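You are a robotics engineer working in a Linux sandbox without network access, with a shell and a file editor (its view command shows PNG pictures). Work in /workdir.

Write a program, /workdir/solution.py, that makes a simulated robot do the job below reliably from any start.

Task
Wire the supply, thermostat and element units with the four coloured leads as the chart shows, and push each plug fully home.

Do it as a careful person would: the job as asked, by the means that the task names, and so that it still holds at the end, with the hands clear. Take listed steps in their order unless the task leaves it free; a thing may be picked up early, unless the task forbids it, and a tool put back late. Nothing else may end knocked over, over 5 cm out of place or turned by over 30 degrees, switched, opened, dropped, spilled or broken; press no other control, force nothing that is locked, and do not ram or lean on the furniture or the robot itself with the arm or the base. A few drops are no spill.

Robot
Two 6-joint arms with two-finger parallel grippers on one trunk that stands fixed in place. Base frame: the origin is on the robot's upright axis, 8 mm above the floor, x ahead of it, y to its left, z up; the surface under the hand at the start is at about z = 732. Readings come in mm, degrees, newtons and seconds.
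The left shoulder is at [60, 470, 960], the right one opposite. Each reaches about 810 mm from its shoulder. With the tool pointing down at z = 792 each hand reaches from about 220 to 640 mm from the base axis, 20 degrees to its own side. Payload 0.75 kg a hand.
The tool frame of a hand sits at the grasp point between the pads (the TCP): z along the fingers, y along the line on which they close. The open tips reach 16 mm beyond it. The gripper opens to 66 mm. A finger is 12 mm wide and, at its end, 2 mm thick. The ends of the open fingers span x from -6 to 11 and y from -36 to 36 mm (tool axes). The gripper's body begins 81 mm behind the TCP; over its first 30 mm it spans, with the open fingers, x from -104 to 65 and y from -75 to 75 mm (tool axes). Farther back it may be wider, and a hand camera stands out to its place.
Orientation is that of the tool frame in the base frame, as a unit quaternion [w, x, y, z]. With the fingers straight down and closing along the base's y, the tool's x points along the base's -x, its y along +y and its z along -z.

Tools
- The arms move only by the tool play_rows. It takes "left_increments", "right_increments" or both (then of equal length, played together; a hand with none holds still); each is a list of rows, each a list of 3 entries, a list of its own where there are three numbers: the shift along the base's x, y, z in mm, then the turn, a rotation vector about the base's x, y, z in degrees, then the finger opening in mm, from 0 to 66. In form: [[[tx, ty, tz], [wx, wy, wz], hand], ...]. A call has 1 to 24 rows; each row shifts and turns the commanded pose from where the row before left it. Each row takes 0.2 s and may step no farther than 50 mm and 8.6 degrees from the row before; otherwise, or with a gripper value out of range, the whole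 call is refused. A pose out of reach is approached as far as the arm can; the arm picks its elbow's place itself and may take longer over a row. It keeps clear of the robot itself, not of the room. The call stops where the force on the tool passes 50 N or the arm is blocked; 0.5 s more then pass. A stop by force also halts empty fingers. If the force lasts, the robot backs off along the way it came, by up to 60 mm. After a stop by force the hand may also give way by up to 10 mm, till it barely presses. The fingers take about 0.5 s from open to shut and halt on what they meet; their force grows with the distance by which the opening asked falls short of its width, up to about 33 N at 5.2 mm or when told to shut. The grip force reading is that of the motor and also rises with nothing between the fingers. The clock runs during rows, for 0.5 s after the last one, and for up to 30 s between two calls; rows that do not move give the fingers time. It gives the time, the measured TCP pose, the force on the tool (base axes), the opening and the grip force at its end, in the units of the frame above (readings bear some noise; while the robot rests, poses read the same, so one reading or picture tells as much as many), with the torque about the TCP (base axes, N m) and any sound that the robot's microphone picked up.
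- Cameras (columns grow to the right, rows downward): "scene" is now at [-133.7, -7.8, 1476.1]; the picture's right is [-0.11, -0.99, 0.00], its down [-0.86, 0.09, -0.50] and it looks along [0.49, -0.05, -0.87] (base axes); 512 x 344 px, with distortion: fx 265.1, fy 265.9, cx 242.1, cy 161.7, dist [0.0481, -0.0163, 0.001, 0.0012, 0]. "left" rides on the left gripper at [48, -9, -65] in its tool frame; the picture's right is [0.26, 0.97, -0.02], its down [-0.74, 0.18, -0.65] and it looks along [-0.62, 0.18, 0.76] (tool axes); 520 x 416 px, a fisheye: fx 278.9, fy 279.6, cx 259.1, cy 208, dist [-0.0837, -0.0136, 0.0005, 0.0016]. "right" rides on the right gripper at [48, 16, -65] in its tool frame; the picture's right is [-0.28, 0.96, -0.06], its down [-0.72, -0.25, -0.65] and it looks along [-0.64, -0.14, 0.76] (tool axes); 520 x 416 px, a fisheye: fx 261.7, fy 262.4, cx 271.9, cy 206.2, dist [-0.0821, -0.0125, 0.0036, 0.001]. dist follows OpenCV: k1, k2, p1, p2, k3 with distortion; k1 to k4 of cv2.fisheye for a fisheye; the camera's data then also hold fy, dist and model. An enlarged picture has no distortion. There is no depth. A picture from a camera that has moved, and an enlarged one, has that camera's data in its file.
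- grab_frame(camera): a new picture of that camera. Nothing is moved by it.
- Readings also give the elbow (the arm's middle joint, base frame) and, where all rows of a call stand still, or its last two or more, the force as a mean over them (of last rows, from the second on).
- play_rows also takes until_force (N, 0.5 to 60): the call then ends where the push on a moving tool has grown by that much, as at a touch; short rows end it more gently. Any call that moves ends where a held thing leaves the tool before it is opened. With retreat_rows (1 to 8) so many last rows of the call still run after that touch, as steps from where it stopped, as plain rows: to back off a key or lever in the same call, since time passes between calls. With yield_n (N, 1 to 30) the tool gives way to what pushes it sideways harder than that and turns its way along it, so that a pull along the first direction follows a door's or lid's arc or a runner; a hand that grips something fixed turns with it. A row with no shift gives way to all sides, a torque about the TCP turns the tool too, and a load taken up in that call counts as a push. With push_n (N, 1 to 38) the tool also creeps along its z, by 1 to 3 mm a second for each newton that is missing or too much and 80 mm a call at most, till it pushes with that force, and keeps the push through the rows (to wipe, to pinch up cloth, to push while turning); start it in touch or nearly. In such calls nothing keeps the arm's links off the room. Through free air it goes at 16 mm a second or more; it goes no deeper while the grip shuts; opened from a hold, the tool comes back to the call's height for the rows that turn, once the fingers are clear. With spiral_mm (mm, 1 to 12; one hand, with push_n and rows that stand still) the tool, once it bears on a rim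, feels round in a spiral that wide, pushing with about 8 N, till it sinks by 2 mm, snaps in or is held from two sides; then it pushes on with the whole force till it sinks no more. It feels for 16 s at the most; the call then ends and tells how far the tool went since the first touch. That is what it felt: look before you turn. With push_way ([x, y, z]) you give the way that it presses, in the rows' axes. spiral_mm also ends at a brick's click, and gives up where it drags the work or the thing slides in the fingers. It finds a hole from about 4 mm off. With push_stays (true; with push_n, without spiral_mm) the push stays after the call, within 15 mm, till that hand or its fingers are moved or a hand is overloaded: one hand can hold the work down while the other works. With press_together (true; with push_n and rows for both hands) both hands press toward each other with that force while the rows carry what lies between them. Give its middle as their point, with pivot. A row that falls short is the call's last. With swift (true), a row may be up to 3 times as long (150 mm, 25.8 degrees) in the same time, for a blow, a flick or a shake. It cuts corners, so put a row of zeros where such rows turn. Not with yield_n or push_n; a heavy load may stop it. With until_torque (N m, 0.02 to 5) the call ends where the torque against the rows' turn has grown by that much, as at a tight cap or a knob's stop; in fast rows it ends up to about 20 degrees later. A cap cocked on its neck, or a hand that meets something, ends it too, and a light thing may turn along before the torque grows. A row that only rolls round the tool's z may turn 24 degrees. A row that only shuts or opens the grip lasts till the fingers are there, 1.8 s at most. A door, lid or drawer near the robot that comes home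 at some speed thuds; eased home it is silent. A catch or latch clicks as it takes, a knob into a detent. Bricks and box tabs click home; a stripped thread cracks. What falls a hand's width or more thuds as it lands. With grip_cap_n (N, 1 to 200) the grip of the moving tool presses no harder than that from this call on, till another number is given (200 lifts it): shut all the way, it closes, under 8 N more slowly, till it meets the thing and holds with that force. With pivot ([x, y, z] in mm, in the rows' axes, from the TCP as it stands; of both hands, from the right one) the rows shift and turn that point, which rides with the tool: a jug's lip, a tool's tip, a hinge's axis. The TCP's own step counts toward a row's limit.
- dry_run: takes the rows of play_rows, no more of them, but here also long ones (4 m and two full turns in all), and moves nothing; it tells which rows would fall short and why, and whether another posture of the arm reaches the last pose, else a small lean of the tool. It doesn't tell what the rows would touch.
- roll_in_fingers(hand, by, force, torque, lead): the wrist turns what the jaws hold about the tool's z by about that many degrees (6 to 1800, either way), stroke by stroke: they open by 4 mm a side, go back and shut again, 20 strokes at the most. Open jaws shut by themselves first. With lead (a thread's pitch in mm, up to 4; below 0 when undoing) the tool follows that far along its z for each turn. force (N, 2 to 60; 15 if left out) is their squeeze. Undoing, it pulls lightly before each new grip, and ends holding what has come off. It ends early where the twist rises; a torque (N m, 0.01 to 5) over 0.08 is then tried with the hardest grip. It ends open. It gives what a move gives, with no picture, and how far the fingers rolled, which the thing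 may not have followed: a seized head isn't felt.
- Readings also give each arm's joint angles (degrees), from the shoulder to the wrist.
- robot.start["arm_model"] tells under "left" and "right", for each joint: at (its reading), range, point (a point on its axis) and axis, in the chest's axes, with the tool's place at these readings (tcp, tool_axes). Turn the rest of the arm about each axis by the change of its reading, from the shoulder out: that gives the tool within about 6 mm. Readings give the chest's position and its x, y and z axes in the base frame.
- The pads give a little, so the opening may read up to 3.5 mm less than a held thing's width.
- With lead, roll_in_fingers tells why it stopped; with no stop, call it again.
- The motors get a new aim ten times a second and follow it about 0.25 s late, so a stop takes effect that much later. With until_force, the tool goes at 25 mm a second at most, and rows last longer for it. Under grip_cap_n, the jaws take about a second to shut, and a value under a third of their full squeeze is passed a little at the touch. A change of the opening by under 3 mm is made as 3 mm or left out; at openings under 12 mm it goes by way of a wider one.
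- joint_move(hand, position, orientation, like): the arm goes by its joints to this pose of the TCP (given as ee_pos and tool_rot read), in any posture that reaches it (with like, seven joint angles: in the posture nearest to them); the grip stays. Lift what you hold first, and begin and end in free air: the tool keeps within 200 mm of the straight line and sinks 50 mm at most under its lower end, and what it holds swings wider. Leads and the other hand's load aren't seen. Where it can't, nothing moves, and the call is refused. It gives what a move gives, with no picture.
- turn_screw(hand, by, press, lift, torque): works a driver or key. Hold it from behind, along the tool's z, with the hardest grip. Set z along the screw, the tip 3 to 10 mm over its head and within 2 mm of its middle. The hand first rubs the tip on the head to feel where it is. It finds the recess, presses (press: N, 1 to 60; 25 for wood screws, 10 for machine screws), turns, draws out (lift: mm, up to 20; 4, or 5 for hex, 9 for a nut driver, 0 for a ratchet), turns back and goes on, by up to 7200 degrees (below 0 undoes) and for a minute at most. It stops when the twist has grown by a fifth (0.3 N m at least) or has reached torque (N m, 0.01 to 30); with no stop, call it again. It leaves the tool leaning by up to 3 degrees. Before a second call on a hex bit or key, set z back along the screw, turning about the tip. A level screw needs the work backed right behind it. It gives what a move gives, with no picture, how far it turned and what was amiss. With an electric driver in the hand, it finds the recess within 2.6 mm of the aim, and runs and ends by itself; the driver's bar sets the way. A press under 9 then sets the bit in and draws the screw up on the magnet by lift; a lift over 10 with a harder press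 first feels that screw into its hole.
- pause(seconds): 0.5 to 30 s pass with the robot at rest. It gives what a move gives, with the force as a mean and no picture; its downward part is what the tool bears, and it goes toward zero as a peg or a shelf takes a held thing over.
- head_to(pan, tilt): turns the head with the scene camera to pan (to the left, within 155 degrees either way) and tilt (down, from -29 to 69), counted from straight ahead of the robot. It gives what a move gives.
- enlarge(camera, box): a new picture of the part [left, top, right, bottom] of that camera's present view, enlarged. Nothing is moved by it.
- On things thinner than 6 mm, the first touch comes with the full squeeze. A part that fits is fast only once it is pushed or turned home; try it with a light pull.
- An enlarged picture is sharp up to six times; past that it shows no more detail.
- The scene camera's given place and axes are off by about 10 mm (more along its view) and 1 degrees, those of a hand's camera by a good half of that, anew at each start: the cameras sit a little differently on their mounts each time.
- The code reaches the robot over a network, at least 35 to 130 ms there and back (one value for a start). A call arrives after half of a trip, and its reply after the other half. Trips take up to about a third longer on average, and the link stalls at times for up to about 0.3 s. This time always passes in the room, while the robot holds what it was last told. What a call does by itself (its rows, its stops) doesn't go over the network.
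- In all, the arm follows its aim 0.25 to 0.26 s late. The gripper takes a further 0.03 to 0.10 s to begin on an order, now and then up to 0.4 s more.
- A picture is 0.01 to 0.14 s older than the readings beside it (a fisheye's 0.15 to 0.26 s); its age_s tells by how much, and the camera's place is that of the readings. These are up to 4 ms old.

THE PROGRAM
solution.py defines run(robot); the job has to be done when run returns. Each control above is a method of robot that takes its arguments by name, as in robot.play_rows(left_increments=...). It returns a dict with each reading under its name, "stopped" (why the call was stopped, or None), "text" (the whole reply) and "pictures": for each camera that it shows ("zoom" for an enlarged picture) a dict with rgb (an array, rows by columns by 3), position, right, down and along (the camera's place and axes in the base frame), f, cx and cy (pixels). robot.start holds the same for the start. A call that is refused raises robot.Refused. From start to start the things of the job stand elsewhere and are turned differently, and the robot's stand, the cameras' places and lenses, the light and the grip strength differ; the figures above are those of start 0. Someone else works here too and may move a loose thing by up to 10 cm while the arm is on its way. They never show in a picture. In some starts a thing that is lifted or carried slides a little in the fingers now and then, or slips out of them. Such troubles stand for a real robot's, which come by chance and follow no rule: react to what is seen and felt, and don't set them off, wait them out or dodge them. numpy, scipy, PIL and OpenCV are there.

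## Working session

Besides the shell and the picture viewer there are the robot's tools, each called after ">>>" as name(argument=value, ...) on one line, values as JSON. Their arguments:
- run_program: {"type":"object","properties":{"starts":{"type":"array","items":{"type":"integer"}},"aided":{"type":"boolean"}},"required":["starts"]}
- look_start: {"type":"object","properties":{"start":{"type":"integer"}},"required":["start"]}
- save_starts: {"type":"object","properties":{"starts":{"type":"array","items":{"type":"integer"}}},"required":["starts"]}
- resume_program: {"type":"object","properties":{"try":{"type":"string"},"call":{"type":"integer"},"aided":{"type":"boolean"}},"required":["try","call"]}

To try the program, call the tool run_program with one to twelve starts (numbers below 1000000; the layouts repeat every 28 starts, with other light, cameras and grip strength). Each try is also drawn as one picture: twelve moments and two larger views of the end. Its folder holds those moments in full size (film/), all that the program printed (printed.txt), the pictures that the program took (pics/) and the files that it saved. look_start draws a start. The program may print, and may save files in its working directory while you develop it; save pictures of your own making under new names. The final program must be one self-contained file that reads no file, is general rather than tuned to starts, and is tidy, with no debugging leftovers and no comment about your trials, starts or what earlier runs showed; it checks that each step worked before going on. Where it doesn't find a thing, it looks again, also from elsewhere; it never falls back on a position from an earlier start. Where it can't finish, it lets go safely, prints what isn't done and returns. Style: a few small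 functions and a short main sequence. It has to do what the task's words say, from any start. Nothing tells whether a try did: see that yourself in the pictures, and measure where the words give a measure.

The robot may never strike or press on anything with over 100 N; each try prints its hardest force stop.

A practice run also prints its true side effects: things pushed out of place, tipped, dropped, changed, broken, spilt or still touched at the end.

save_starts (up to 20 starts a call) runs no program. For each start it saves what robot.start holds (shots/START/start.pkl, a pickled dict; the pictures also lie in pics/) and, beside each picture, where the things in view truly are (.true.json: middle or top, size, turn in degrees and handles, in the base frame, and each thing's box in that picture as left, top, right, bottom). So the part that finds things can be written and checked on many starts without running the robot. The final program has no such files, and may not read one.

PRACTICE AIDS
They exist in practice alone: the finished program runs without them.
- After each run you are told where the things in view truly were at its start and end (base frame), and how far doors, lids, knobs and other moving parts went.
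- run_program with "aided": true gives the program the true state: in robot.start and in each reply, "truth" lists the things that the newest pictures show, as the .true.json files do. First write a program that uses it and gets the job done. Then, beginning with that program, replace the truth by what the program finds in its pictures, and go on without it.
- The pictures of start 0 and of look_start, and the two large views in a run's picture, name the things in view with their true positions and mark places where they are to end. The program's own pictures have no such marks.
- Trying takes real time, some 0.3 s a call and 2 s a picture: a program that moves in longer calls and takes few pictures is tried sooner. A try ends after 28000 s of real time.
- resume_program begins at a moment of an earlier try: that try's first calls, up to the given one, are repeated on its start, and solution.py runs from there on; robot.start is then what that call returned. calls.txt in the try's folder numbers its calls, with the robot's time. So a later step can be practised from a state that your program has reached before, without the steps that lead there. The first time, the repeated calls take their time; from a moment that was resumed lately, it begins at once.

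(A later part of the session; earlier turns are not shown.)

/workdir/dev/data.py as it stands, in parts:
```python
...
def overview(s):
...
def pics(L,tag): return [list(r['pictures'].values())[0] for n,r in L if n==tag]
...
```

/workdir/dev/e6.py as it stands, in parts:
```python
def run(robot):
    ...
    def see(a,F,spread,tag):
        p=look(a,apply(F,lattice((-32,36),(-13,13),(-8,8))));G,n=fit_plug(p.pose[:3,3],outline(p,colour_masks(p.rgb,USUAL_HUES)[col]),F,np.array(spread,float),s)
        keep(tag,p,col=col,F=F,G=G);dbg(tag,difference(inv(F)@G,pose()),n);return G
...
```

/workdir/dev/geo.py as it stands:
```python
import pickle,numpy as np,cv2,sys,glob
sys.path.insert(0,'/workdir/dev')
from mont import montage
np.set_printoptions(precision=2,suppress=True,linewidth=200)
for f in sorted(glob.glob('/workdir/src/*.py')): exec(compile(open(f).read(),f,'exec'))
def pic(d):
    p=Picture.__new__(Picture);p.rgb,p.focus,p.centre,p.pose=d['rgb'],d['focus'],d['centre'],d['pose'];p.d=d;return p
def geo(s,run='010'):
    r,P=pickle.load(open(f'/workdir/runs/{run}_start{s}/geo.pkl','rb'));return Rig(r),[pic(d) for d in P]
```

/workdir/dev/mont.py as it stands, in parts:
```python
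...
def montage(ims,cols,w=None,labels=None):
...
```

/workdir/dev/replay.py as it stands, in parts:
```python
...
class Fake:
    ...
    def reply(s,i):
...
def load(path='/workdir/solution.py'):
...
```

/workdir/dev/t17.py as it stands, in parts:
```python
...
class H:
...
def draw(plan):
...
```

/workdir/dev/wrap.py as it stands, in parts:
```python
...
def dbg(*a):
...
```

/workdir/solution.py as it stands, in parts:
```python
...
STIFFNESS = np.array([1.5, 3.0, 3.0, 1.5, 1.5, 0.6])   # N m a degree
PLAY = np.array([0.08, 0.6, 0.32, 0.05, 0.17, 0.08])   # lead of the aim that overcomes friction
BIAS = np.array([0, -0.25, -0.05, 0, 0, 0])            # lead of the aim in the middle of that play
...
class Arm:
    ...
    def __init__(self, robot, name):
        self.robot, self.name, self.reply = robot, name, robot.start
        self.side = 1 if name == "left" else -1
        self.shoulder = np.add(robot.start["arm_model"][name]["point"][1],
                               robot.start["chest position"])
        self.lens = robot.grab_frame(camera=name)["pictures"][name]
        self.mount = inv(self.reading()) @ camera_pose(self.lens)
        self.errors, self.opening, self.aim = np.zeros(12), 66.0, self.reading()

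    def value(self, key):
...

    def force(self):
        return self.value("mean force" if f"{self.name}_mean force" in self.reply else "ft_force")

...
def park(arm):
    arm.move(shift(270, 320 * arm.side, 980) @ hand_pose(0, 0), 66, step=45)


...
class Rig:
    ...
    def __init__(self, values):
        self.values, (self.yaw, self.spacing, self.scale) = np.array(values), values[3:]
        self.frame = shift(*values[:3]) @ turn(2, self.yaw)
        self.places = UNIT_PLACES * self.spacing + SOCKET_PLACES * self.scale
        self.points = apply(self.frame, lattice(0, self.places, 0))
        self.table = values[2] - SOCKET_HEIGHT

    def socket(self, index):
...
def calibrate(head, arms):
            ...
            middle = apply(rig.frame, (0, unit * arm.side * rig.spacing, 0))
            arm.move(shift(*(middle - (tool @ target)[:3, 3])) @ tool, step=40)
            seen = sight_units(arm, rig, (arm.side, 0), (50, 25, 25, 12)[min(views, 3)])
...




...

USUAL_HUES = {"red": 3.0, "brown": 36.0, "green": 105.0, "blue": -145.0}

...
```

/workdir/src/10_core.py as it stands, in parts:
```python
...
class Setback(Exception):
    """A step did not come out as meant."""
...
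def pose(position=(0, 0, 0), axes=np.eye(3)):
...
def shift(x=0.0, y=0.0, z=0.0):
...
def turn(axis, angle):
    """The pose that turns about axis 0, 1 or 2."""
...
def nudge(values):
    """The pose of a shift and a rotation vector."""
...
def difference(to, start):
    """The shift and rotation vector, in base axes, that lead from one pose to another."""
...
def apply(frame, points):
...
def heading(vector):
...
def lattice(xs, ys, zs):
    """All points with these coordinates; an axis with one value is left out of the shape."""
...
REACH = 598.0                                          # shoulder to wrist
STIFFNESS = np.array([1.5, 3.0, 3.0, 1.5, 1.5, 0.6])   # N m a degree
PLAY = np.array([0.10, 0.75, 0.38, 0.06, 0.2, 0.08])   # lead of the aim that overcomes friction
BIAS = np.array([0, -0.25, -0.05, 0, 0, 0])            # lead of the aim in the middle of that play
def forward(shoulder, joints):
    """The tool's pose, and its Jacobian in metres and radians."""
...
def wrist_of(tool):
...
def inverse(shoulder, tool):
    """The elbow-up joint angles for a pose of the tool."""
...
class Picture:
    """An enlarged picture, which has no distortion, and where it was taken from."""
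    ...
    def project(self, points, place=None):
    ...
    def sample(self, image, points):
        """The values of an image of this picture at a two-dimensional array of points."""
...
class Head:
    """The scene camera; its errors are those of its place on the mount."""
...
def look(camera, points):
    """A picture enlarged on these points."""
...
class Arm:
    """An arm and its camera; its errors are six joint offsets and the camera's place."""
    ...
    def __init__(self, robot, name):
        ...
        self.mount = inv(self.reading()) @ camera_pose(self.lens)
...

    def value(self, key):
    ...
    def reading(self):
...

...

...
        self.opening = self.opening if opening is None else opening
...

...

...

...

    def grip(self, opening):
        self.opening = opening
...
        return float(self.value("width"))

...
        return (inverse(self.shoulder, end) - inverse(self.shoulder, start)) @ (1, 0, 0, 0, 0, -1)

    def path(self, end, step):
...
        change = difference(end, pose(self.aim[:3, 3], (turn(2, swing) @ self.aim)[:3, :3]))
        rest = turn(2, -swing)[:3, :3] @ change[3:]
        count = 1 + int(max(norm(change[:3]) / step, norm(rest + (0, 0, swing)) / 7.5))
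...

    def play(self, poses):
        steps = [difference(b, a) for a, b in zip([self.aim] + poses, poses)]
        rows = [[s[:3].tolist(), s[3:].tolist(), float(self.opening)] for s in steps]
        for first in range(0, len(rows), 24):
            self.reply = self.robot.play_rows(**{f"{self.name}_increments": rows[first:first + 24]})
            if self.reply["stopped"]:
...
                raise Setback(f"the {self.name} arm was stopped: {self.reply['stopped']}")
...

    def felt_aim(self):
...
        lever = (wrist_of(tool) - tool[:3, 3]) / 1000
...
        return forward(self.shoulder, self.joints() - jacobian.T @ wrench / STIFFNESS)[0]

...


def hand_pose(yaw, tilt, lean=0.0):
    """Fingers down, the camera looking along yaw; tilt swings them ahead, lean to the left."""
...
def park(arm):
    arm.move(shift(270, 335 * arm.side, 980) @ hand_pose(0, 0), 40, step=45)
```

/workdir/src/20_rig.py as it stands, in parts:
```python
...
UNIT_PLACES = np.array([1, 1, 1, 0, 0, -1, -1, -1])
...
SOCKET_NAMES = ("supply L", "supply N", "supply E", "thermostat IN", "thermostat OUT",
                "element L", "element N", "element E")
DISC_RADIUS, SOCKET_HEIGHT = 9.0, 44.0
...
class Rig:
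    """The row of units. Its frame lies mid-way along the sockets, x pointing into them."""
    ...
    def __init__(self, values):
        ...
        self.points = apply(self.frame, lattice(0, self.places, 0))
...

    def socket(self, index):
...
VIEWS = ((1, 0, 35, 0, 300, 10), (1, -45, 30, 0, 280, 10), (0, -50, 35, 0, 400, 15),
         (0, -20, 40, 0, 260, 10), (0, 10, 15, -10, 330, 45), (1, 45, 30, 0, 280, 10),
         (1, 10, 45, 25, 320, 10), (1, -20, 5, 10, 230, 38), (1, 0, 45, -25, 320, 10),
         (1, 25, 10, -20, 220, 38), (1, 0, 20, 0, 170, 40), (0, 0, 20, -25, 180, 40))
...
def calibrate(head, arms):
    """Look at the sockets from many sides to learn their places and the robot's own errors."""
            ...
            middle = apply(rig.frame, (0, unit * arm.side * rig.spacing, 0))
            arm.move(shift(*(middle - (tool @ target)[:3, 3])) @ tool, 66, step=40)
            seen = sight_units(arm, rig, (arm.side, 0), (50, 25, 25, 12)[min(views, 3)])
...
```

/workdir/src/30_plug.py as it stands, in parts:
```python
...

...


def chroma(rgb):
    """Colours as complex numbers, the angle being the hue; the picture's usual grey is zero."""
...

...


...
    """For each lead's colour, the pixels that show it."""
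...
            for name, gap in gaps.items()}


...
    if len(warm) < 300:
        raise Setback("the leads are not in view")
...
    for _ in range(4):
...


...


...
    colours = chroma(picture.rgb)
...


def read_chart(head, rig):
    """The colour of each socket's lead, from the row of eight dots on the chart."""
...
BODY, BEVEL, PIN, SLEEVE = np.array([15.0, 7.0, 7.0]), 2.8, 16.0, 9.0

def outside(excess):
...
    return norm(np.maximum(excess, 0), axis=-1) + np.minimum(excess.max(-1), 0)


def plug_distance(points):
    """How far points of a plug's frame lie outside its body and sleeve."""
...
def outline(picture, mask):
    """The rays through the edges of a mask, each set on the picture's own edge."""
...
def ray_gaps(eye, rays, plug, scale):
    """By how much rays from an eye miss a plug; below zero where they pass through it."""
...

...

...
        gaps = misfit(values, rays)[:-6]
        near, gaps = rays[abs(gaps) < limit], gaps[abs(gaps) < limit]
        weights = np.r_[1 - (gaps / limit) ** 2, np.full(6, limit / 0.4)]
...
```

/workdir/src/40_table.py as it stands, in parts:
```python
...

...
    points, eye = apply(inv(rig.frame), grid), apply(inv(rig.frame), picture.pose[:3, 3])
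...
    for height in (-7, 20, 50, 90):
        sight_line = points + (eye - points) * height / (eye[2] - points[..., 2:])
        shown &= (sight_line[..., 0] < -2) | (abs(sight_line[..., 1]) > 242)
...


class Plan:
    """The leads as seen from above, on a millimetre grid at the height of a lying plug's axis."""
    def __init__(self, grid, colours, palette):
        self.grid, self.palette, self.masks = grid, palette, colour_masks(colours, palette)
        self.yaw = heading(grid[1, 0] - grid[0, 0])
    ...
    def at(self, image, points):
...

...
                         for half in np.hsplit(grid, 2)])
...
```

View /workdir/view/m.png

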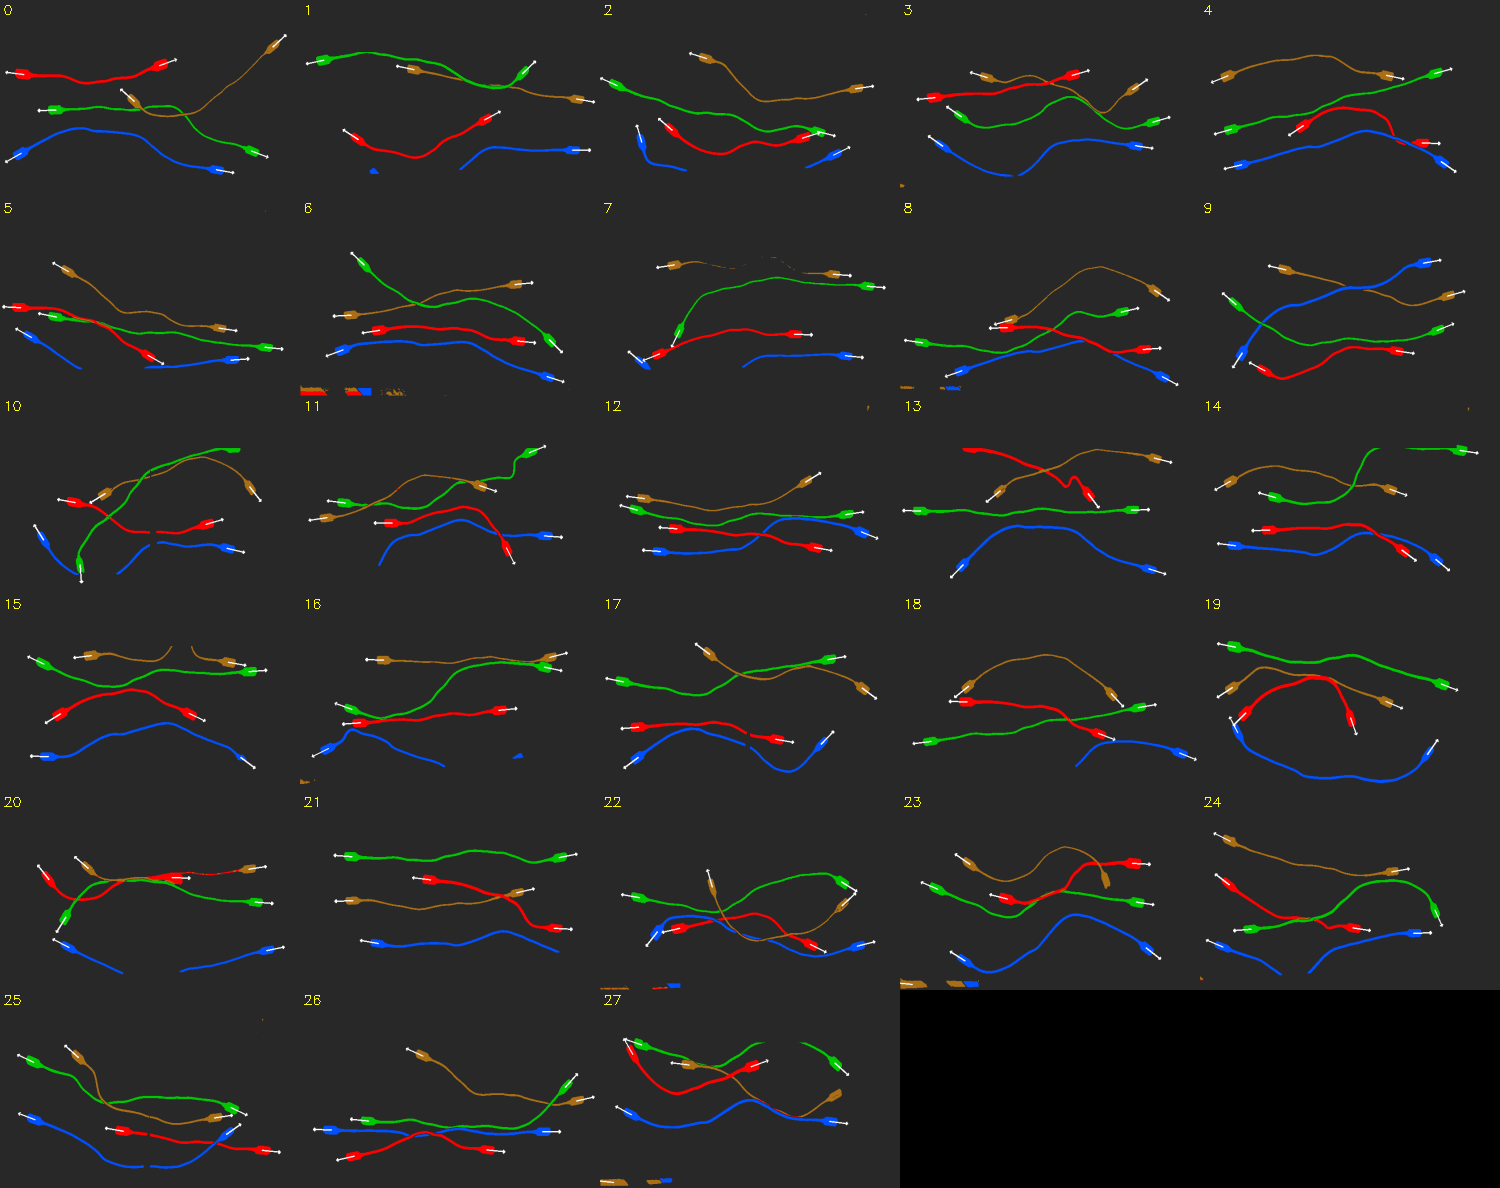

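```bash
cd /workdir && python3 - <<'E'
s=open('src/10_core.py').read()
a=s.index('    def force(self):');b=s.index('    def path(self')
s=s[:a]+'''    def aim_for(self, goal, way=None, push=0.0):
        """The pose to command for a true one: it leads by what friction and the push take up."""
        wanted = inverse(self.shoulder, goal) - self.errors[:6]
        travel, give = wanted - self.joints(), 0
        if way is not None:
            jacobian = forward(self.shoulder, wanted)[1]
            travel = np.degrees(np.linalg.solve(jacobian, np.r_[way * 0.005, 0, 0, 0]))
            give = jacobian[:3].T @ way * push / STIFFNESS
        return forward(self.shoulder, wanted + BIAS + PLAY * np.clip(travel / 0.1, -1, 1) + give)[0]

    def move(self, goal, opening=None, step=30.0):
        """Go to a true pose through free air."""
        self.opening = self.opening if opening is None else opening
        poses = self.path(self.aim_for(goal), step)
        self.play(poses + poses[-1:] * 2)
        drift = nudge(0.5 * difference(self.felt_aim(), self.aim))
        self.aim = pose(self.aim[:3, 3] + drift[:3, 3], (drift @ self.aim)[:3, :3])
        self.trim = np.zeros(3)

    def advance(self, goal, way, push=0.0):
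        """Take one short step to a true pose, pushing along its way."""
        self.play(self.path(shift(*self.trim) @ self.aim_for(goal, way, push), 8))

    def glide(self, goal, way, length):
        """Come to a true pose along a straight way, steering by the readings."""
        for left in np.linspace(length, 0, 1 + round(length / 2.5)):
            stage = shift(*-way * left) @ goal
            self.advance(stage, way)
            self.trim += 0.55 * np.clip(difference(stage, self.tool())[:3], -4, 4)

    def relax(self):
        """Stop pressing on anything."""
        self.play(self.path(forward(self.shoulder, self.joints() + BIAS)[0], 12))

    def grip(self, opening):
        self.opening = opening
        self.play([self.aim] * 2)
        return float(self.value("width"))

'''+s[b:]
a=s.index('    def play(self');b=s.index('def hand_pose')
s=s[:a]+'''    def play(self, poses):
        steps = [difference(b, a) for a, b in zip([self.aim] + poses, poses)]
        rows = [[s[:3].tolist(), s[3:].tolist(), float(self.opening)] for s in steps]
        for first in range(0, len(rows), 24):
            self.reply = self.robot.play_rows(**{f"{self.name}_increments": rows[first:first + 24]})
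            if self.reply["stopped"]:
                self.aim = self.reading()
                raise Setback(f"the {self.name} arm was stopped: {self.reply['stopped']}")
        self.aim = poses[-1]

    def felt_aim(self):
        """The commanded pose, reckoned from the motors' effort while nothing is touched."""
        (tool, jacobian), force = forward(self.shoulder, self.joints()), self.value("mean force")
        lever = (wrist_of(tool) - tool[:3, 3]) / 1000
        wrench = np.r_[force, np.cross(lever, force) + self.value("moment")]
        return forward(self.shoulder, self.joints() - jacobian.T @ wrench / STIFFNESS)[0]

    def reaches(self, tool):
        joints = inverse(self.shoulder, tool) - self.errors[:6]
        return (230 < norm(wrist_of(tool) - self.shoulder) < REACH - 8 and abs(joints[3]) < 100
                and 12 < joints[4] < 118 and abs(joints[5]) < 165)


'''+s[b:]
s=s.replace("        self.errors, self.opening, self.aim = np.zeros(12), 66.0, self.reading()\n","        self.errors, self.opening = np.zeros(12), 66.0\n        self.aim, self.trim = self.reading(), np.zeros(3)\n")
s=s.replace("PLAY = np.array([0.08, 0.6, 0.32, 0.05, 0.17, 0.08]) ","PLAY = np.array([0.10, 0.75, 0.38, 0.06, 0.2, 0.08]) ")
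s=s.replace("shift(270, 320 * arm.side, 980) @ hand_pose(0, 0), 66","shift(270, 335 * arm.side, 980) @ hand_pose(0, 0), 40")
open('src/10_core.py','w').write(s)
s=open('src/20_rig.py').read()
s=s.replace("@ tool, step=40)","@ tool, 66, step=40)")
s=s.replace("        self.table = values[2] - SOCKET_HEIGHT\n","        self.table, self.way = values[2] - SOCKET_HEIGHT, self.frame[:3, 0]\n")
open('src/20_rig.py','w').write(s)
s=open('src/30_plug.py').read()
a=s.index('def hue_gap');b=s.index('def read_chart')
s=s[:a]+'''def hue_gap(colours, other):
    return abs(np.angle(colours * np.conj(other), deg=True))


def colour_masks(colours, palette):
    """For each lead's colour, the pixels that show it."""
    soft = gaussian_filter(colours * abs(colours), 1.0)
    gaps = {name: hue_gap(soft, colour) for name, colour in palette.items()}
    least = np.minimum(np.min(list(gaps.values()), axis=0), 32)
    return {name: np.uint8((gap <= least) & (abs(colours) > 0.1 + 0.27 * abs(palette[name])))
            for name, gap in gaps.items()}


def learn_palette(colours):
    """The colours that the four leads have in this light."""
    colours, palette = colours[abs(colours) > 0.36], dict(USUAL_COLOURS)
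    warm = np.angle(colours[hue_gap(colours, palette["brown"]) < 50])
    if len(warm) < 300:
        raise Setback("the leads are not in view")
    palette["red"], palette["brown"] = np.exp(1j * np.percentile(warm, (15, 90)))
    for _ in range(4):
        nearest = np.argmin([hue_gap(colours, colour) for colour in palette.values()], axis=0)
        for index, name in enumerate(palette):
            own = np.append(colours[nearest == index], USUAL_COLOURS[name])
            palette[name] = own[abs(own) >= np.median(abs(own))].mean()
    return palette


def tuned(palette, name, picture, spot):
    """The palette with one colour as a picture shows it around a spot."""
    near = flatten(picture, apply(spot, lattice(np.arange(-10, 11), np.arange(-10, 11), 0)))
    own = near[abs(near / palette[name] - 1.1) < 0.5]
    return {**palette, name: own.mean()} if len(own) > 60 else palette


def flatten(picture, points):
    """A picture's colours at a two-dimensional array of points."""
    colours = chroma(picture.rgb)
    return picture.sample(np.float32(np.dstack([colours.real, colours.imag])), points) @ (1, 1j)


'''+s[b:]
a=s.index('USUAL_HUES = ');b=s.index('def chroma')
s=s[:a]+'USUAL_COLOURS = {"red": 1.1 + 0.05j, "brown": 0.6 + 0.3j, "green": -0.25 + 0.7j, "blue": -0.8 - 0.6j}\n\n\n'+s[b:]
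s=s.replace('USUAL_HUES','USUAL_COLOURS')
s=s.replace('''    def outside(excess):
        return norm(np.maximum(excess, 0), axis=-1) + np.minimum(excess.max(-1), 0)

''','').replace('def plug_distance','''def outside(excess):
    """The distance from a box, given by how much a point exceeds it along each axis."""
    return norm(np.maximum(excess, 0), axis=-1) + np.minimum(excess.max(-1), 0)


def plug_distance''')
s=s[:s.index('def fit_plug')]+'''def fit_plug(picture, mask, guess, spread, scale):
    """The plug's pose near a guess that suits a mask, and the share of its outline that shows."""
    def misfit(values, some, weights=1):
        gaps = ray_gaps(eye, some, guess @ nudge(values), scale)
        return np.r_[gaps, 0.5 * values / spread] * weights

    eye, rays, values = picture.pose[:3, 3], outline(picture, mask), np.zeros(6)
    for limit in (7, 5, 3.5, 2.3, 1.5, 0.9, 0.6, 0.4, 0.4):
        gaps = misfit(values, rays)[:-6]
        near, gaps = rays[abs(gaps) < limit], gaps[abs(gaps) < limit]
        weights = np.r_[1 - (gaps / limit) ** 2, np.full(6, limit / 0.4)]
        values = least_squares(misfit, values, x_scale=spread, diff_step=1e-4, max_nfev=3,
                               args=(near, weights)).x
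    plug = guess @ nudge(values)
    corners = picture.project(apply(plug, lattice(*np.outer(BODY, (-1, 1))).reshape(-1, 3)))
    return plug, 3 * len(near) / cv2.arcLength(cv2.convexHull(np.float32(corners)), True)
'''
open('src/30_plug.py','w').write(s)
s=open('src/40_table.py').read()
a=s.index('def flatten');b=s.index('class Plan')
s=s[:a]+'''def table_colours(picture, rig, grid):
    """A picture's colours at points above the table; grey off it and where the units hide it."""
    points, eye = apply(inv(rig.frame), grid), apply(inv(rig.frame), picture.pose[:3, 3])
    shown = (abs(points[..., 1]) < 335) & (points[..., 0] > -292)
    for height in (-7, 20, 50, 90):
        sight_line = points + (eye - points) * height / (eye[2] - points[..., 2:])
        shown &= (sight_line[..., 0] < -2) | (abs(sight_line[..., 1]) > 242)
    return flatten(picture, grid) * shown


'''+s[b:]
s=s.replace('colours, hues)','colours, palette)').replace("self.grid, self.masks = grid, colour_masks","self.grid, self.palette, self.masks = grid, palette, colour_masks")
s=s[:s.index('def survey')]+'''def survey(head, rig, palette=None):
    """A plan of the whole table from the scene camera."""
    grid = apply(rig.frame, lattice(np.arange(-300, 110), np.arange(-336, 336), 7 - SOCKET_HEIGHT))
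    colours = np.hstack([table_colours(look(head, half[half[..., 0] > 205]), rig, half)
                         for half in np.hsplit(grid, 2)])
    return Plan(grid, colours, palette or learn_palette(colours))
'''
open('src/40_table.py','w').write(s)
E
cat > src/50_plan.py <<'E'


# ---------------------------------------------------------------- choosing the next move

PAD = (3.0, 0.0, 12.5)       # the point between the fingertips that comes onto a plug's axis
WIDE, NARROW = 40.0, 23.0    # finger openings for looking and for passing over a plug

# A hand takes a plug or a piece of cord at spot, standing at stance in that spot's frame. The plug
# lies end mm ahead of it, and is meant for socket; direct tells whether it goes straight there.
Move = namedtuple("Move", "cost arm spot stance end socket direct")


class Job:
    """What is known about the work and how far it has got."""

    def __init__(self, head, arms):
        self.head, self.arms, self.rig = head, arms, calibrate(head, arms)
        self.wiring = read_chart(head, self.rig)
        self.palette = survey(head, self.rig).palette
        self.filled, self.home, self.failures = set(), set(), []
        self.miss = {arm: np.zeros(2) for arm in arms}


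def hand_points(opening):
    """Points on the outside of the gripper, in its tool frame."""
    fingers = [(x, side * (opening / 2 + min(2 + 0.4 * back, 25)), 17 - back)
               for back in (0, 10, 22, 36, 50, 66, 85) for side in (-1, 1)
               for x in (max(-2 - 0.42 * back, -31), min(8 + 0.25 * back, 25))]
    parts = (lattice((-36, 15), np.linspace(-75, 75, 7), -72), lattice(66, (-30, 30), -70),
             lattice((-122, -80), (-35, 0, 35), (-98, -140)))
    return np.vstack([fingers] + [part.reshape(-1, 3) for part in parts])


def fits(job, arm, tool, opening, own=None):
    """Whether an arm reaches a pose with its hand clear of everything but its own socket's plug."""
    def clear(points, low, high):
        return outside(np.maximum(low - points, points - high)).min() > 2.5

    units, knob = ((0, -238, -50), (110, 238, 54)), ((20, -30, 0), (110, 30, 92))
    chart, shelf = ((100, -300, 0), (400, 300, 400)), ((-90, 350, -50), (400, 900, 400))
    plugs = [((-42, job.rig.places[i] - 8, -8), (0, job.rig.places[i] + 8, 8))
             for i in job.filled - {own}]
    points = apply(tool, hand_points(opening))
    return (arm.reaches(tool) and clear(points, (-300, -700, 778), (198, 700, 842))
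            and all(clear(apply(inv(job.rig.frame), points), *box)
                    for box in [units, knob, chart, shelf] + plugs))


def stances():
    """The ways for a hand to stand on a plug, with their costs, the best first."""
    for lean in (0, -8, 8, -15, 15):
        for tilt in (27, 21, 34, 15):
            stance = shift(z=0.5 + abs(lean) / 6) @ hand_pose(0, tilt, lean) @ inv(shift(*PAD))
            yield 2 * abs(lean) + abs(tilt - 27), stance


def hover(spot, stance):
    return spot @ shift(-15, 0, 48) @ stance


def can_take(job, arm, spot, stance):
    return fits(job, arm, spot @ stance, NARROW) and fits(job, arm, hover(spot, stance), WIDE)


def seat(job, arm, socket, stance):
    """The pose of a plug in its socket, rolled as little as lets the arm reach it, or None."""
    for lean, spare in ((0, 25), (8, 25), (15, 20), (21, 12), (27, 4)):
        plug = job.rig.socket(socket) @ shift(-BODY[0] * job.rig.scale) @ turn(0, -lean * arm.side)
        if fits(job, arm, plug @ stance, 20, socket) and arm.reaches(plug @ shift(spare) @ stance):
            return plug
    return None


def direct_moves(job, plug, socket):
    """For each arm that can do it, the best way to take a plug straight to its socket."""
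    for arm in job.arms:
        for cost, stance in stances():
            goal = seat(job, arm, socket, stance) if can_take(job, arm, plug, stance) else None
            if goal is not None and abs(arm.swing(plug @ stance, goal @ stance)) < 185:
                yield Move(cost + 60 * abs(goal[2, 1]), arm, plug, stance, 0, socket, True)
                break


def shifting_moves(job, spot, end, socket):
    """For each arm that can do it, the best way to take hold of a lead to lay it elsewhere."""
    for arm in job.arms:
        for (cost, stance), yaw in itertools.product(stances(), (0, 180)):
            if can_take(job, arm, spot, turn(2, yaw) @ stance):
                yield Move(cost + yaw / 6, arm, spot, turn(2, yaw) @ stance, end, socket, False)
                break


def cord_spots(plan, colour, end):
    """Free pieces of a lead's cord, nearest to an end first, each with the distance to that end."""
    points = plan.grid[(plan.masks[colour] > 0) & (plan.room(colour) > 14)]
    gaps = norm(points - end, axis=1)
    for gap in range(38, 300, 14):
        for point in points[abs(gaps - gap) < 1][:1]:
            spot = plan.cord(colour, point)
            if spot is not None:
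                yield spot @ turn(2, 0 if spot[:3, 0] @ (end - point) > 0 else 180), gap


def loose_ends(job, plan, colour):
    """For each empty socket of a lead: it, its end's place, and its plug if that is in view."""
    sockets = [i for i, name in enumerate(job.wiring) if name == colour]
    empty = [i for i in sockets if i not in job.filled]
    ends = [(plug[:3, 3], plug) for plug in plan.plugs(colour)[:len(empty)]]
    points = plan.grid[cv2.medianBlur(plan.masks[colour], 5) > 0]
    while len(points) and len(ends) < len(empty):
        known = [job.rig.points[i] for i in sockets if i not in empty] + [end for end, _ in ends]
        ends.append((points[norm(points - (known + [points.mean(0)])[0], axis=1).argmax()], None))
    return [(socket, *end) for socket, end in zip(empty, sorted(ends, key=lambda e: -e[0][1]))]


def end_moves(job, plan, socket, end, plug):
    """The moves that bring one end of a lead into its socket, or nearer to it."""
    colour, moves = job.wiring[socket], []
    if plug is not None:
        room = plan.at(plan.room(colour), apply(plug, lattice(np.arange(-14, 30, 2), 0, 0)))
        crowding = 12 * max(16 - room[:14].min(), 0) + 12 * max(6 - room.min(), 0)
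        moves += [(crowding, move) for move in direct_moves(job, plug, socket)]
        moves += [(crowding + 160, move) for move in shifting_moves(job, plug, 0, socket)]
    tugs = (move for spot, gap in cord_spots(plan, colour, end)
            for move in shifting_moves(job, spot, gap, socket))
    return moves + [(160 + move.end / 2, move) for move in itertools.islice(tugs, 3)]


def next_move(job, plan):
    """The best move: plugs near the units go first, before other cords come to hang over them."""
    moves = []
    for colour in job.palette:
        ends = loose_ends(job, plan, colour)
        for socket, end, plug in ends:
            waiting = 0.25 * (job.rig.points[socket] - end) @ job.rig.way + 30 * len(ends)
            for cost, move in end_moves(job, plan, socket, end, plug):
                failed = sum(norm(move.spot[:3, 3] - other.spot[:3, 3]) < 12
                             for other in job.failures)
                moves.append(move._replace(cost=move.cost + cost + waiting + 110 * failed))
    if not moves:
        raise Setback("no loose end of a lead can be taken")
    return min(moves, key=lambda move: move.cost)


def resting_place(job, plan, move):
    """Where to lay down what a move has taken, so that its plug can go straight to its socket."""
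    colour, ahead = job.wiring[move.socket], shift(min(move.end, 70))
    room, places = plan.room(colour), []
    anchors = [job.rig.points[i] for i in job.filled if job.wiring[i] == colour]
    for x, y, yaw in itertools.product(range(-220, -70, 20), range(-240, 241, 20),
                                       range(-90, 91, 30)):
        plug = job.rig.frame @ shift(x, y, 7 - SOCKET_HEIGHT) @ turn(2, yaw)
        spot = plug @ inv(ahead)
        change = difference(spot, move.spot)
        free = min(plan.at(room, apply(plug, lattice((-30, -15, 0, 15, 30), 0, 0))).min(), 30)
        strain = sum(max(0, norm(spot[:3, 3] - anchor) - max(
            norm(move.spot[:3, 3] - anchor), norm(job.rig.points[move.socket] - anchor) + 30, 220))
            for anchor in anchors)
        places.append((abs(norm(change[:3]) - 70) / 12 + norm(change[3:]) / 15 + abs(yaw) / 20
                       + strain - free, spot))
    for _, spot in sorted(places, key=lambda place: place[0]):
        if (can_take(job, move.arm, spot, move.stance)
                and abs(move.arm.swing(move.spot @ move.stance, spot @ move.stance)) < 185
                and all(any(direct_moves(job, shift(y=y) @ spot @ ahead @ turn(2, yaw), move.socket))
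                        for y, yaw in itertools.product((-15, 15), (-25, 25)))):
            return spot
    return move.spot
E
cat > src/60_act.py <<'E'


# ---------------------------------------------------------------- handling the leads

TRAVEL_HEIGHT, CARRY_HEIGHT = 175.0, 92.0   # of the tool above the table
PUSH_LIMIT = 26.0
SEARCH = [(0, 0)] * 2 + [(radius * np.sin(angle), radius * np.cos(angle))
                         for radius, count in ((2.0, 6), (3.8, 10))
                         for angle in np.linspace(np.pi, -np.pi, count, endpoint=False)]


def at_height(job, tool, height):
    return shift(z=job.rig.table + height - tool[2, 3]) @ tool


def see_plug(job, camera, colour, guess, spread, picture=None):
    """The exact pose of a plug that is near a guess, and the share of its outline that shows."""
    picture = picture or look(camera, apply(guess, lattice((-34, 28), (-14, 14), (-11, 11))))
    mask = colour_masks(chroma(picture.rgb), tuned(job.palette, colour, picture, guess))[colour]
    return fit_plug(picture, mask, guess, np.array(spread, float), job.rig.scale)


def locate(job, move):
    """Where the plug or cord lies now, as the hand's camera sees it from just above."""
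    colour, span = job.wiring[move.socket], np.arange(-55, 56)
    picture = look(move.arm, apply(move.spot, lattice((-42, 42), (-32, 32), 0)))
    grid = apply(move.spot, lattice(span, span, -4 if move.end else 0))
    plan = Plan(grid, table_colours(picture, job.rig, grid),
                tuned(job.palette, colour, picture, move.spot))
    found = plan.plugs(colour)
    if move.end:
        cord = plan.cord(colour, move.spot[:3, 3])
        found = [] if cord is None else [cord, cord @ turn(2, 180)]
    for spot in found:
        change = difference(spot, move.spot)
        if norm(change[:2]) < 16 and abs(change[5]) < 30:
            if not move.end:
                spot = see_plug(job, move.arm, colour, spot, (4, 4, 0.6, 3, 2, 8), picture)[0]
            return shift(*spot[:2, 3], job.rig.table + (5 if move.end else 7)) @ turn(2, heading(spot[:, 0]))
    raise Setback(f"the {colour} lead no longer lies where it was seen")


def close_on(job, arm, spot, stance, width):
    """Lower the open fingers over a spot, shut them and check what they hold by its width."""
    arm.move(shift(z=19) @ spot @ stance, NARROW)
    arm.glide(spot @ stance, np.array([0, 0, -1.0]), 12.5)
    if abs(arm.grip(0) - (width * job.rig.scale - 1.2)) > 1.3:
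        raise Setback("the fingers did not close on what they should")


def take(job, move):
    arm, above = move.arm, hover(move.spot, move.stance)
    arm.move(at_height(job, above, TRAVEL_HEIGHT), WIDE, step=45)
    arm.move(above)
    spot = locate(job, move)
    close_on(job, arm, spot, move.stance, 4.5 if move.end else 2 * BODY[1])
    return spot


def carry(job, arm, goal):
    """Lift what the hand holds over the other cords, and bring it down at a goal."""
    width, tool = arm.value("width"), at_height(job, arm.tool(), CARRY_HEIGHT)
    x, y, _ = apply(inv(job.rig.frame), tool[:3, 3])
    inward = job.rig.frame[:3, :3] @ (min(-75 - x, 0), min(240 - y, 0), 0)
    stages = [tool] + [shift(*inward) @ tool] * bool(inward.any())
    for stage in stages + [at_height(job, goal, CARRY_HEIGHT), goal]:
        arm.move(stage, step=20)
        if arm.value("width") < 0.5 * width:
            raise Setback("the lead slipped from the fingers")


def lay_down(job, arm, tool):
    carry(job, arm, shift(z=3) @ tool)
    arm.grip(NARROW)


def held_stance(job, arm, colour, stance, spread):
    """How the hand stands on the plug that it holds, as its camera sees it, or None."""
    plug, share = see_plug(job, arm, colour, arm.tool() @ inv(stance), spread)
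    return inv(plug) @ arm.tool() if share > 0.35 else None


def push_home(job, arm, goal):
    """Push along the socket, harder while it resists. Tell whether it snapped, and where it got."""
    def place():
        return (arm.tool() - goal)[:3] @ tip @ job.rig.frame[:3, :3]

    tip = np.r_[np.add(PAD, 30 * job.rig.way @ goal[:3, :3]), 1]
    face, push, aside = -PIN * job.rig.scale, 0.0, place()[1:]
    for _ in range(30):
        depth = place()[0]
        if face + 3.5 < depth < face + 9:
            aside = place()[1:]
        if push > (PUSH_LIMIT if depth > face + 4 else 6) or depth > 5:
            break
        stage = shift(*job.rig.frame[:3, :3] @ (depth + 2.5, *aside)) @ goal
        try:
            arm.advance(stage, job.rig.way, push)
        except Setback:
            push = np.inf
        if "snap" in str(arm.reply.get("heard")):
            return True, place()
        push += 2.5 * (place()[0] < depth + 1.5)
    return False, place()


def insert(job, arm, socket, stance):
    """Find the socket with the held plug's pin and push it home; tell whether the pin is in."""
    rig, face = job.rig, -PIN * job.rig.scale
    for offset in SEARCH:
        stance = held_stance(job, arm, job.wiring[socket], stance, (2, 0.6, 1.5, 1, 5, 1))
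        plug = None if stance is None else seat(job, arm, socket, stance)
        if plug is None:
            return False
        touch = shift(*rig.frame[:3, :3] @ (face, *(job.miss[arm] + offset))) @ plug @ stance
        arm.move(shift(*-20 * rig.way) @ touch)
        arm.glide(touch, rig.way, 15)
        snapped, place = push_home(job, arm, plug @ stance)
        arm.relax()
        if snapped:
            job.home.add(socket)
            job.miss[arm] += 0.5 * (place[1:] - job.miss[arm])
        if snapped or place[0] > face + 6:
            job.filled.add(socket)
            return True
        arm.move(shift(*-22 * rig.way) @ arm.tool(), step=12)
    return False


def make(job, plan, move):
    """Take a lead's end, and either plug it in or lay it where that can be done next."""
    arm, spot = move.arm, take(job, move)
    if move.direct:
        plug = seat(job, arm, move.socket, move.stance)
        carry(job, arm, plug @ shift(-45) @ move.stance)
        if insert(job, arm, move.socket, move.stance):
            return
    lay_down(job, arm, resting_place(job, plan, move) @ move.stance)


def press_again(job, socket, plug):
    """Take a plug that is in its socket but not home, and push it on."""
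    for (_, stance), arm in itertools.product(stances(), job.arms):
        if fits(job, arm, plug @ stance, NARROW, socket):
            arm.move(at_height(job, plug @ stance, TRAVEL_HEIGHT), NARROW, step=45)
            close_on(job, arm, plug, stance, 2 * BODY[1])
            gap = -apply(inv(job.rig.socket(socket)), plug[:3, 3])[0] - BODY[0] * job.rig.scale
            if push_home(job, arm, shift(*gap * job.rig.way) @ arm.tool())[0] or gap < 0.8:
                job.home.add(socket)
            arm.relax()
            return


def withdraw(job, arm):
    """Let go, first lowering what hangs in the air, and clear the view."""
    tool = arm.tool()
    if tool[2, 3] < job.rig.table + TRAVEL_HEIGHT + 20:
        if arm.opening < 1 < arm.value("width") and (job.rig.points[0] - tool[:3, 3]) @ job.rig.way > 45:
            arm.move(at_height(job, tool, min(tool[2, 3] - job.rig.table, 26)))
        arm.grip(NARROW)
        arm.move(shift(*-25 * tool[:3, 2]) @ arm.tool(), step=10)
        arm.move(at_height(job, arm.tool(), TRAVEL_HEIGHT), step=45)
        park(arm)


def check_sockets(job):
    """Look at the filled sockets; give those whose plugs are not home, with the plugs' poses."""
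    proud = {}
    for unit in set(UNIT_PLACES[sorted(job.filled)]):
        sockets = np.flatnonzero(UNIT_PLACES == unit)
        picture = look(job.head, [apply(job.rig.socket(i), lattice((-60, 0), (-15, 15), 0))
                                  for i in sockets])
        for socket in job.filled.intersection(sockets):
            home = job.rig.socket(socket) @ shift(-BODY[0] * job.rig.scale)
            plug, share = see_plug(job, job.head, job.wiring[socket], home, (8, 0.3, 0.1, 15, 1, 1), picture)
            if share < 0.3:
                job.filled.discard(socket)
                job.home.discard(socket)
            elif socket not in job.home or apply(inv(home), plug[:3, 3])[0] < -1.5:
                job.home.discard(socket)
                proud[socket] = plug
    return proud


def work(job):
    """Do the next thing that is needed; tell whether all is done."""
    proud, move = check_sockets(job), None
    try:
        if proud:
            press_again(job, *proud.popitem())
        elif len(job.home) == len(job.wiring):
            return True
        else:
            plan = survey(job.head, job.rig, job.palette)
            move = next_move(job, plan)
            make(job, plan, move)
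    except Setback as setback:
        print(f"Trying again: {setback}.")
        job.failures += [move] if move else []
    for arm in job.arms:
        withdraw(job, arm)
    return False


def run(robot):
    arms = [Arm(robot, "left"), Arm(robot, "right")]
    for arm in arms:
        park(arm)
    job = Job(Head(robot), arms)
    if any(work(job) for _ in range(16)):
        print("All eight plugs are home.")
    else:
        print("Not home:", ", ".join(name for i, name in enumerate(SOCKET_NAMES) if i not in job.home))
E
python3 - <<'E'
s=open('/workdir/src/10_core.py').read()
s=s.replace('''    def path(self, end, step):
        """Poses on a straight line from the aim, turning the way that the joints allow."""
        first, last = inverse(self.shoulder, self.aim), inverse(self.shoulder, end)
        swing = (last - first) @ (1, 0, 0, 0, 0, -1)
''','''    def swing(self, start, end):
        """The turn about the vertical between two poses, the way round that the joints allow."""
        return (inverse(self.shoulder, end) - inverse(self.shoulder, start)) @ (1, 0, 0, -1, 0, -1)

    def path(self, end, step):
        """Poses on a straight line from the aim."""
        swing = self.swing(self.aim, end)
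''').replace("(1, 0, 0, -1, 0, -1)","(1, 0, 0, 0, 0, -1)")
open('/workdir/src/10_core.py','w').write(s)
E
cat > dev/hooks.py <<'E'

def _hook(name, show, before=None):
    f = globals()[name]
    def g(*a, **k):
        if before: before(*a, **k)
        t = _tm.process_time()
        try: r = f(*a, **k)
        except Setback as e: dbg(name, 'SETBACK', e); raise
        m = show(r, *a, **k)
        if m: dbg(name, *m)
        return r
    globals()[name] = g
_sp = lambda F: np.r_[F[:3, 3], heading(F[:, 0])].round()
_hook('calibrate', lambda r, head, arms: (r.values, *[c.errors for c in [head] + arms], *[a.mount[:3, 3] for a in arms]))
_hook('learn_palette', lambda r, c: [(k, round(float(abs(v)), 2), round(float(np.angle(v, True)))) for k, v in r.items()])
_hook('next_move', lambda m, job, plan: ('=====', job.wiring[m.socket], m.socket, m.arm.name, 'DIRECT' if m.direct else f'SHIFT end={m.end}', _sp(m.spot), 'z', m.stance[:3, 2], 'cost %.0f' % m.cost))
_hook('resting_place', lambda r, *a: (_sp(r),))
_hook('locate', lambda r, job, m: (difference(inv(m.spot) @ r, pose()),))
_hook('see_plug', lambda r, job, cam, col, guess, *a: (cam.name, col, difference(inv(guess) @ r[0], pose()), r[1]))
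_hook('close_on', lambda r, job, arm, spot, stance, w: (difference(inv(spot) @ arm.tool(), stance), arm.value('width')))
_hook('push_home', lambda r, job, arm, goal: (r[0], r[1]))
_hook('press_again', lambda r, job, s, p: (s,))
_hook('carry', lambda r, job, arm, goal: (arm.value('width'), arm.value('mean force')))
_adv = Arm.advance
def _advance(self, goal, way, push=0.0):
    _adv(self, goal, way, push)
    dbg('   adv', push, difference(self.tool(), goal), self.value('ft_force'), self.reply.get('heard', ''))
Arm.advance = _advance
_grip = Arm.grip
def _g(self, o):
    w = _grip(self, o); dbg('   grip', o, w); return w
Arm.grip = _g
_play = Arm.play
def _p(self, poses):
    try: _play(self, poses)
    finally:
        if self.reply.get('heard') or self.reply['stopped']: dbg('  HEARD', self.reply.get('heard'), self.reply['stopped'])
Arm.play = _p
E
cat > dev/t18.py <<'E'
from t17 import *
import geo as _g
RG=pickle.load(open('dev/rigs.pkl','rb'));ims=[]
def arm(n):
    a=Arm.__new__(Arm);a.name=n;a.side=1 if n=='left' else -1;a.shoulder=np.array([60,470*a.side,960.]);a.errors=np.zeros(12);a.mount=shift(50,-12*a.side,-65);return a
for s in range(28):
    L=overview(s);rig=Rig(RG[s])
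    _g.look=lambda h,pts:Picture(pics(L,'half')[int(pts[...,1].mean()<rig.values[1])],H())
    plan=survey(None,rig);job=Job.__new__(Job);job.rig=rig;job.arms=[arm('left'),arm('right')];job.palette=plan.palette
    job.wiring='brown blue green brown red red blue green'.split();job.filled=set();job.failures=[]
    out=[];t=time.time()
    for c in job.palette:
        for so,e,p in loose_ends(job,plan,c):
            ms=end_moves(job,plan,so,e,p)
            if not ms: out.append(f'{so}:NONE');continue
            k,m=min(ms,key=lambda x:x[0]+x[1].cost)
            r='' if m.direct else '!' if resting_place(job,plan,m) is m.spot else '>'
            out.append(f"{so}:{m.arm.name[0]}{'' if m.direct else 'S%d/'%m.end}{k+m.cost:.0f}{r}")
    bad=[]
    for a in job.arms:
        for i,(unit,yaw,tilt,lean,distance,ahead) in enumerate(VIEWS):
            tool=hand_pose(rig.yaw+yaw*a.side,tilt,lean*a.side);target=shift(*a.mount[:3,3])@turn(1,-ahead)@shift(z=distance)
            T=shift(*(apply(rig.frame,(0,unit*a.side*rig.spacing,0))-(tool@target)[:3,3]))@tool
            if not fits(job,a,T,66): bad.append(a.name[0]+str(i)+('' if a.reaches(T) else 'r'))
    print(s,*sorted(out),round(time.time()-t,1),*bad);ims.append(draw(plan))
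cv2.imwrite('view/m.png',montage(ims,5,300,labels=range(28)))
E
python3 dev/t18.py
```

```text
0 0:l96 1:l16 2:l0 3:rS38/202> 4:l30 5:lS0/190> 6:r30 7:r16 0.7 l8r r5r
1 0:l42 1:rS206/293> 2:rS220/306> 3:r0 4:r7 5:r0 6:r30 7:r0 0.8 r8r
2 0:lS52/193> 1:lS0/190> 2:l7 3:r0 4:r16 5:r130 6:rS0/220> 7:r119 1.0 l8r r8r
3 0:l16 1:l0 2:l0 3:r8 4:l8 5:r36 6:r30 7:r0 0.3 l8r
4 0:l16 1:l16 2:l0 3:rS0/206> 4:r0 5:r113 6:r16 7:r16 0.5 l5r r8r
5 0:l16 1:l6 2:l34 3:l7 4:l8 5:l43 6:NONE 7:r16 0.4 l8r r8r
6 0:l0 1:l0 2:l16 3:r33 4:l8 5:r0 6:rS52/202> 7:rS0/202> 0.6 l8r r5r
7 0:l36 1:lS0/206> 2:lS0/160> 3:r30 4:l32 5:r0 6:rS192/316> 7:r0 1.1 l8r r8r
8 0:rS38/179> 1:l16 2:l0 3:r16 4:r84 5:r0 6:rS38/195> 7:r0 0.7 r8r
9 0:l46 1:lS0/190> 2:l0 3:r27 4:lS0/206> 5:r16 6:r36 7:r0 0.7 l8r r5r
10 0:l28 1:l22 2:l127 3:rS0/196> 4:l0 5:r0 6:r30 7:lS164/258> 0.7 l8r l11r r5r r6r
11 0:l0 1:lS38/179> 2:l0 3:l89 4:r0 5:rS0/184> 6:r0 7:rS38/179> 0.8 r8r
12 0:l0 1:l0 2:l0 3:r0 4:r0 5:r0 6:r0 7:r0 0.2 l5r l6r r8r
13 0:lS0/196> 1:lS38/195> 2:l0 3:rS0/220> 4:lS94/243> 5:rS0/190> 6:r37 7:r0 1.4 l8r
14 0:l0 1:l30 2:l0 3:r14 4:r0 5:lS0/183> 6:r30 7:lS220/270> 0.7 r8r
15 0:lS52/222> 1:lS66/223> 2:l16 3:rS0/213> 4:l16 5:l22 6:lS52/223> 7:r16 1.1 l8r
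16 0:l60 1:l16 2:l0 3:r144 4:r48 5:r0 6:lS178/265> 7:rS0/269> 1.0 l5r r8r
17 0:rS0/176> 1:rS38/195> 2:l0 3:r0 4:r23 5:r0 6:r0 7:r36 0.7 l5r l6r r8r
18 0:l64 1:rS38/179> 2:lS38/209> 3:l30 4:l0 5:r23 6:r16 7:r0 0.9 l8r
19 0:l28 1:l0 2:lS52/222> 3:r22 4:lS0/202> 5:lS0/190> 6:r36 7:r0 0.9 l5r r8r
20 0:l38 1:l36 2:lS0/202> 3:NONE 4:l8 5:l147 6:rS0/220> 7:r0 0.7 l8r
21 0:l0 1:l36 2:l36 3:r98 4:r0 5:r16 6:rS38/209> 7:r42 0.5 r8r
22 0:l0 1:l30 2:l0 3:l7 4:l8 5:l27 6:r6 7:r44 0.2 l8r r5r
23 0:l16 1:l36 2:l0 3:rS0/190> 4:l8 5:r36 6:lS0/190> 7:r0 0.8 l8r r5r
24 0:lS66/229> 1:l30 2:l0 3:l19 4:l0 5:l22 6:r16 7:rS0/160> 0.7 l8r
25 0:l16 1:l0 2:l16 3:r0 4:r0 5:r0 6:r53 7:r0 0.3 l5r l6r r8r
26 0:l36 1:l0 2:l0 3:r8 4:lS52/216> 5:lS66/209> 6:r0 7:r0 0.6 l8r r8r
27 0:l155 1:l0 2:lS38/215> 3:r16 4:l60 5:lS0/176> 6:r0 7:rS0/212> 0.9 l8r r8r
```

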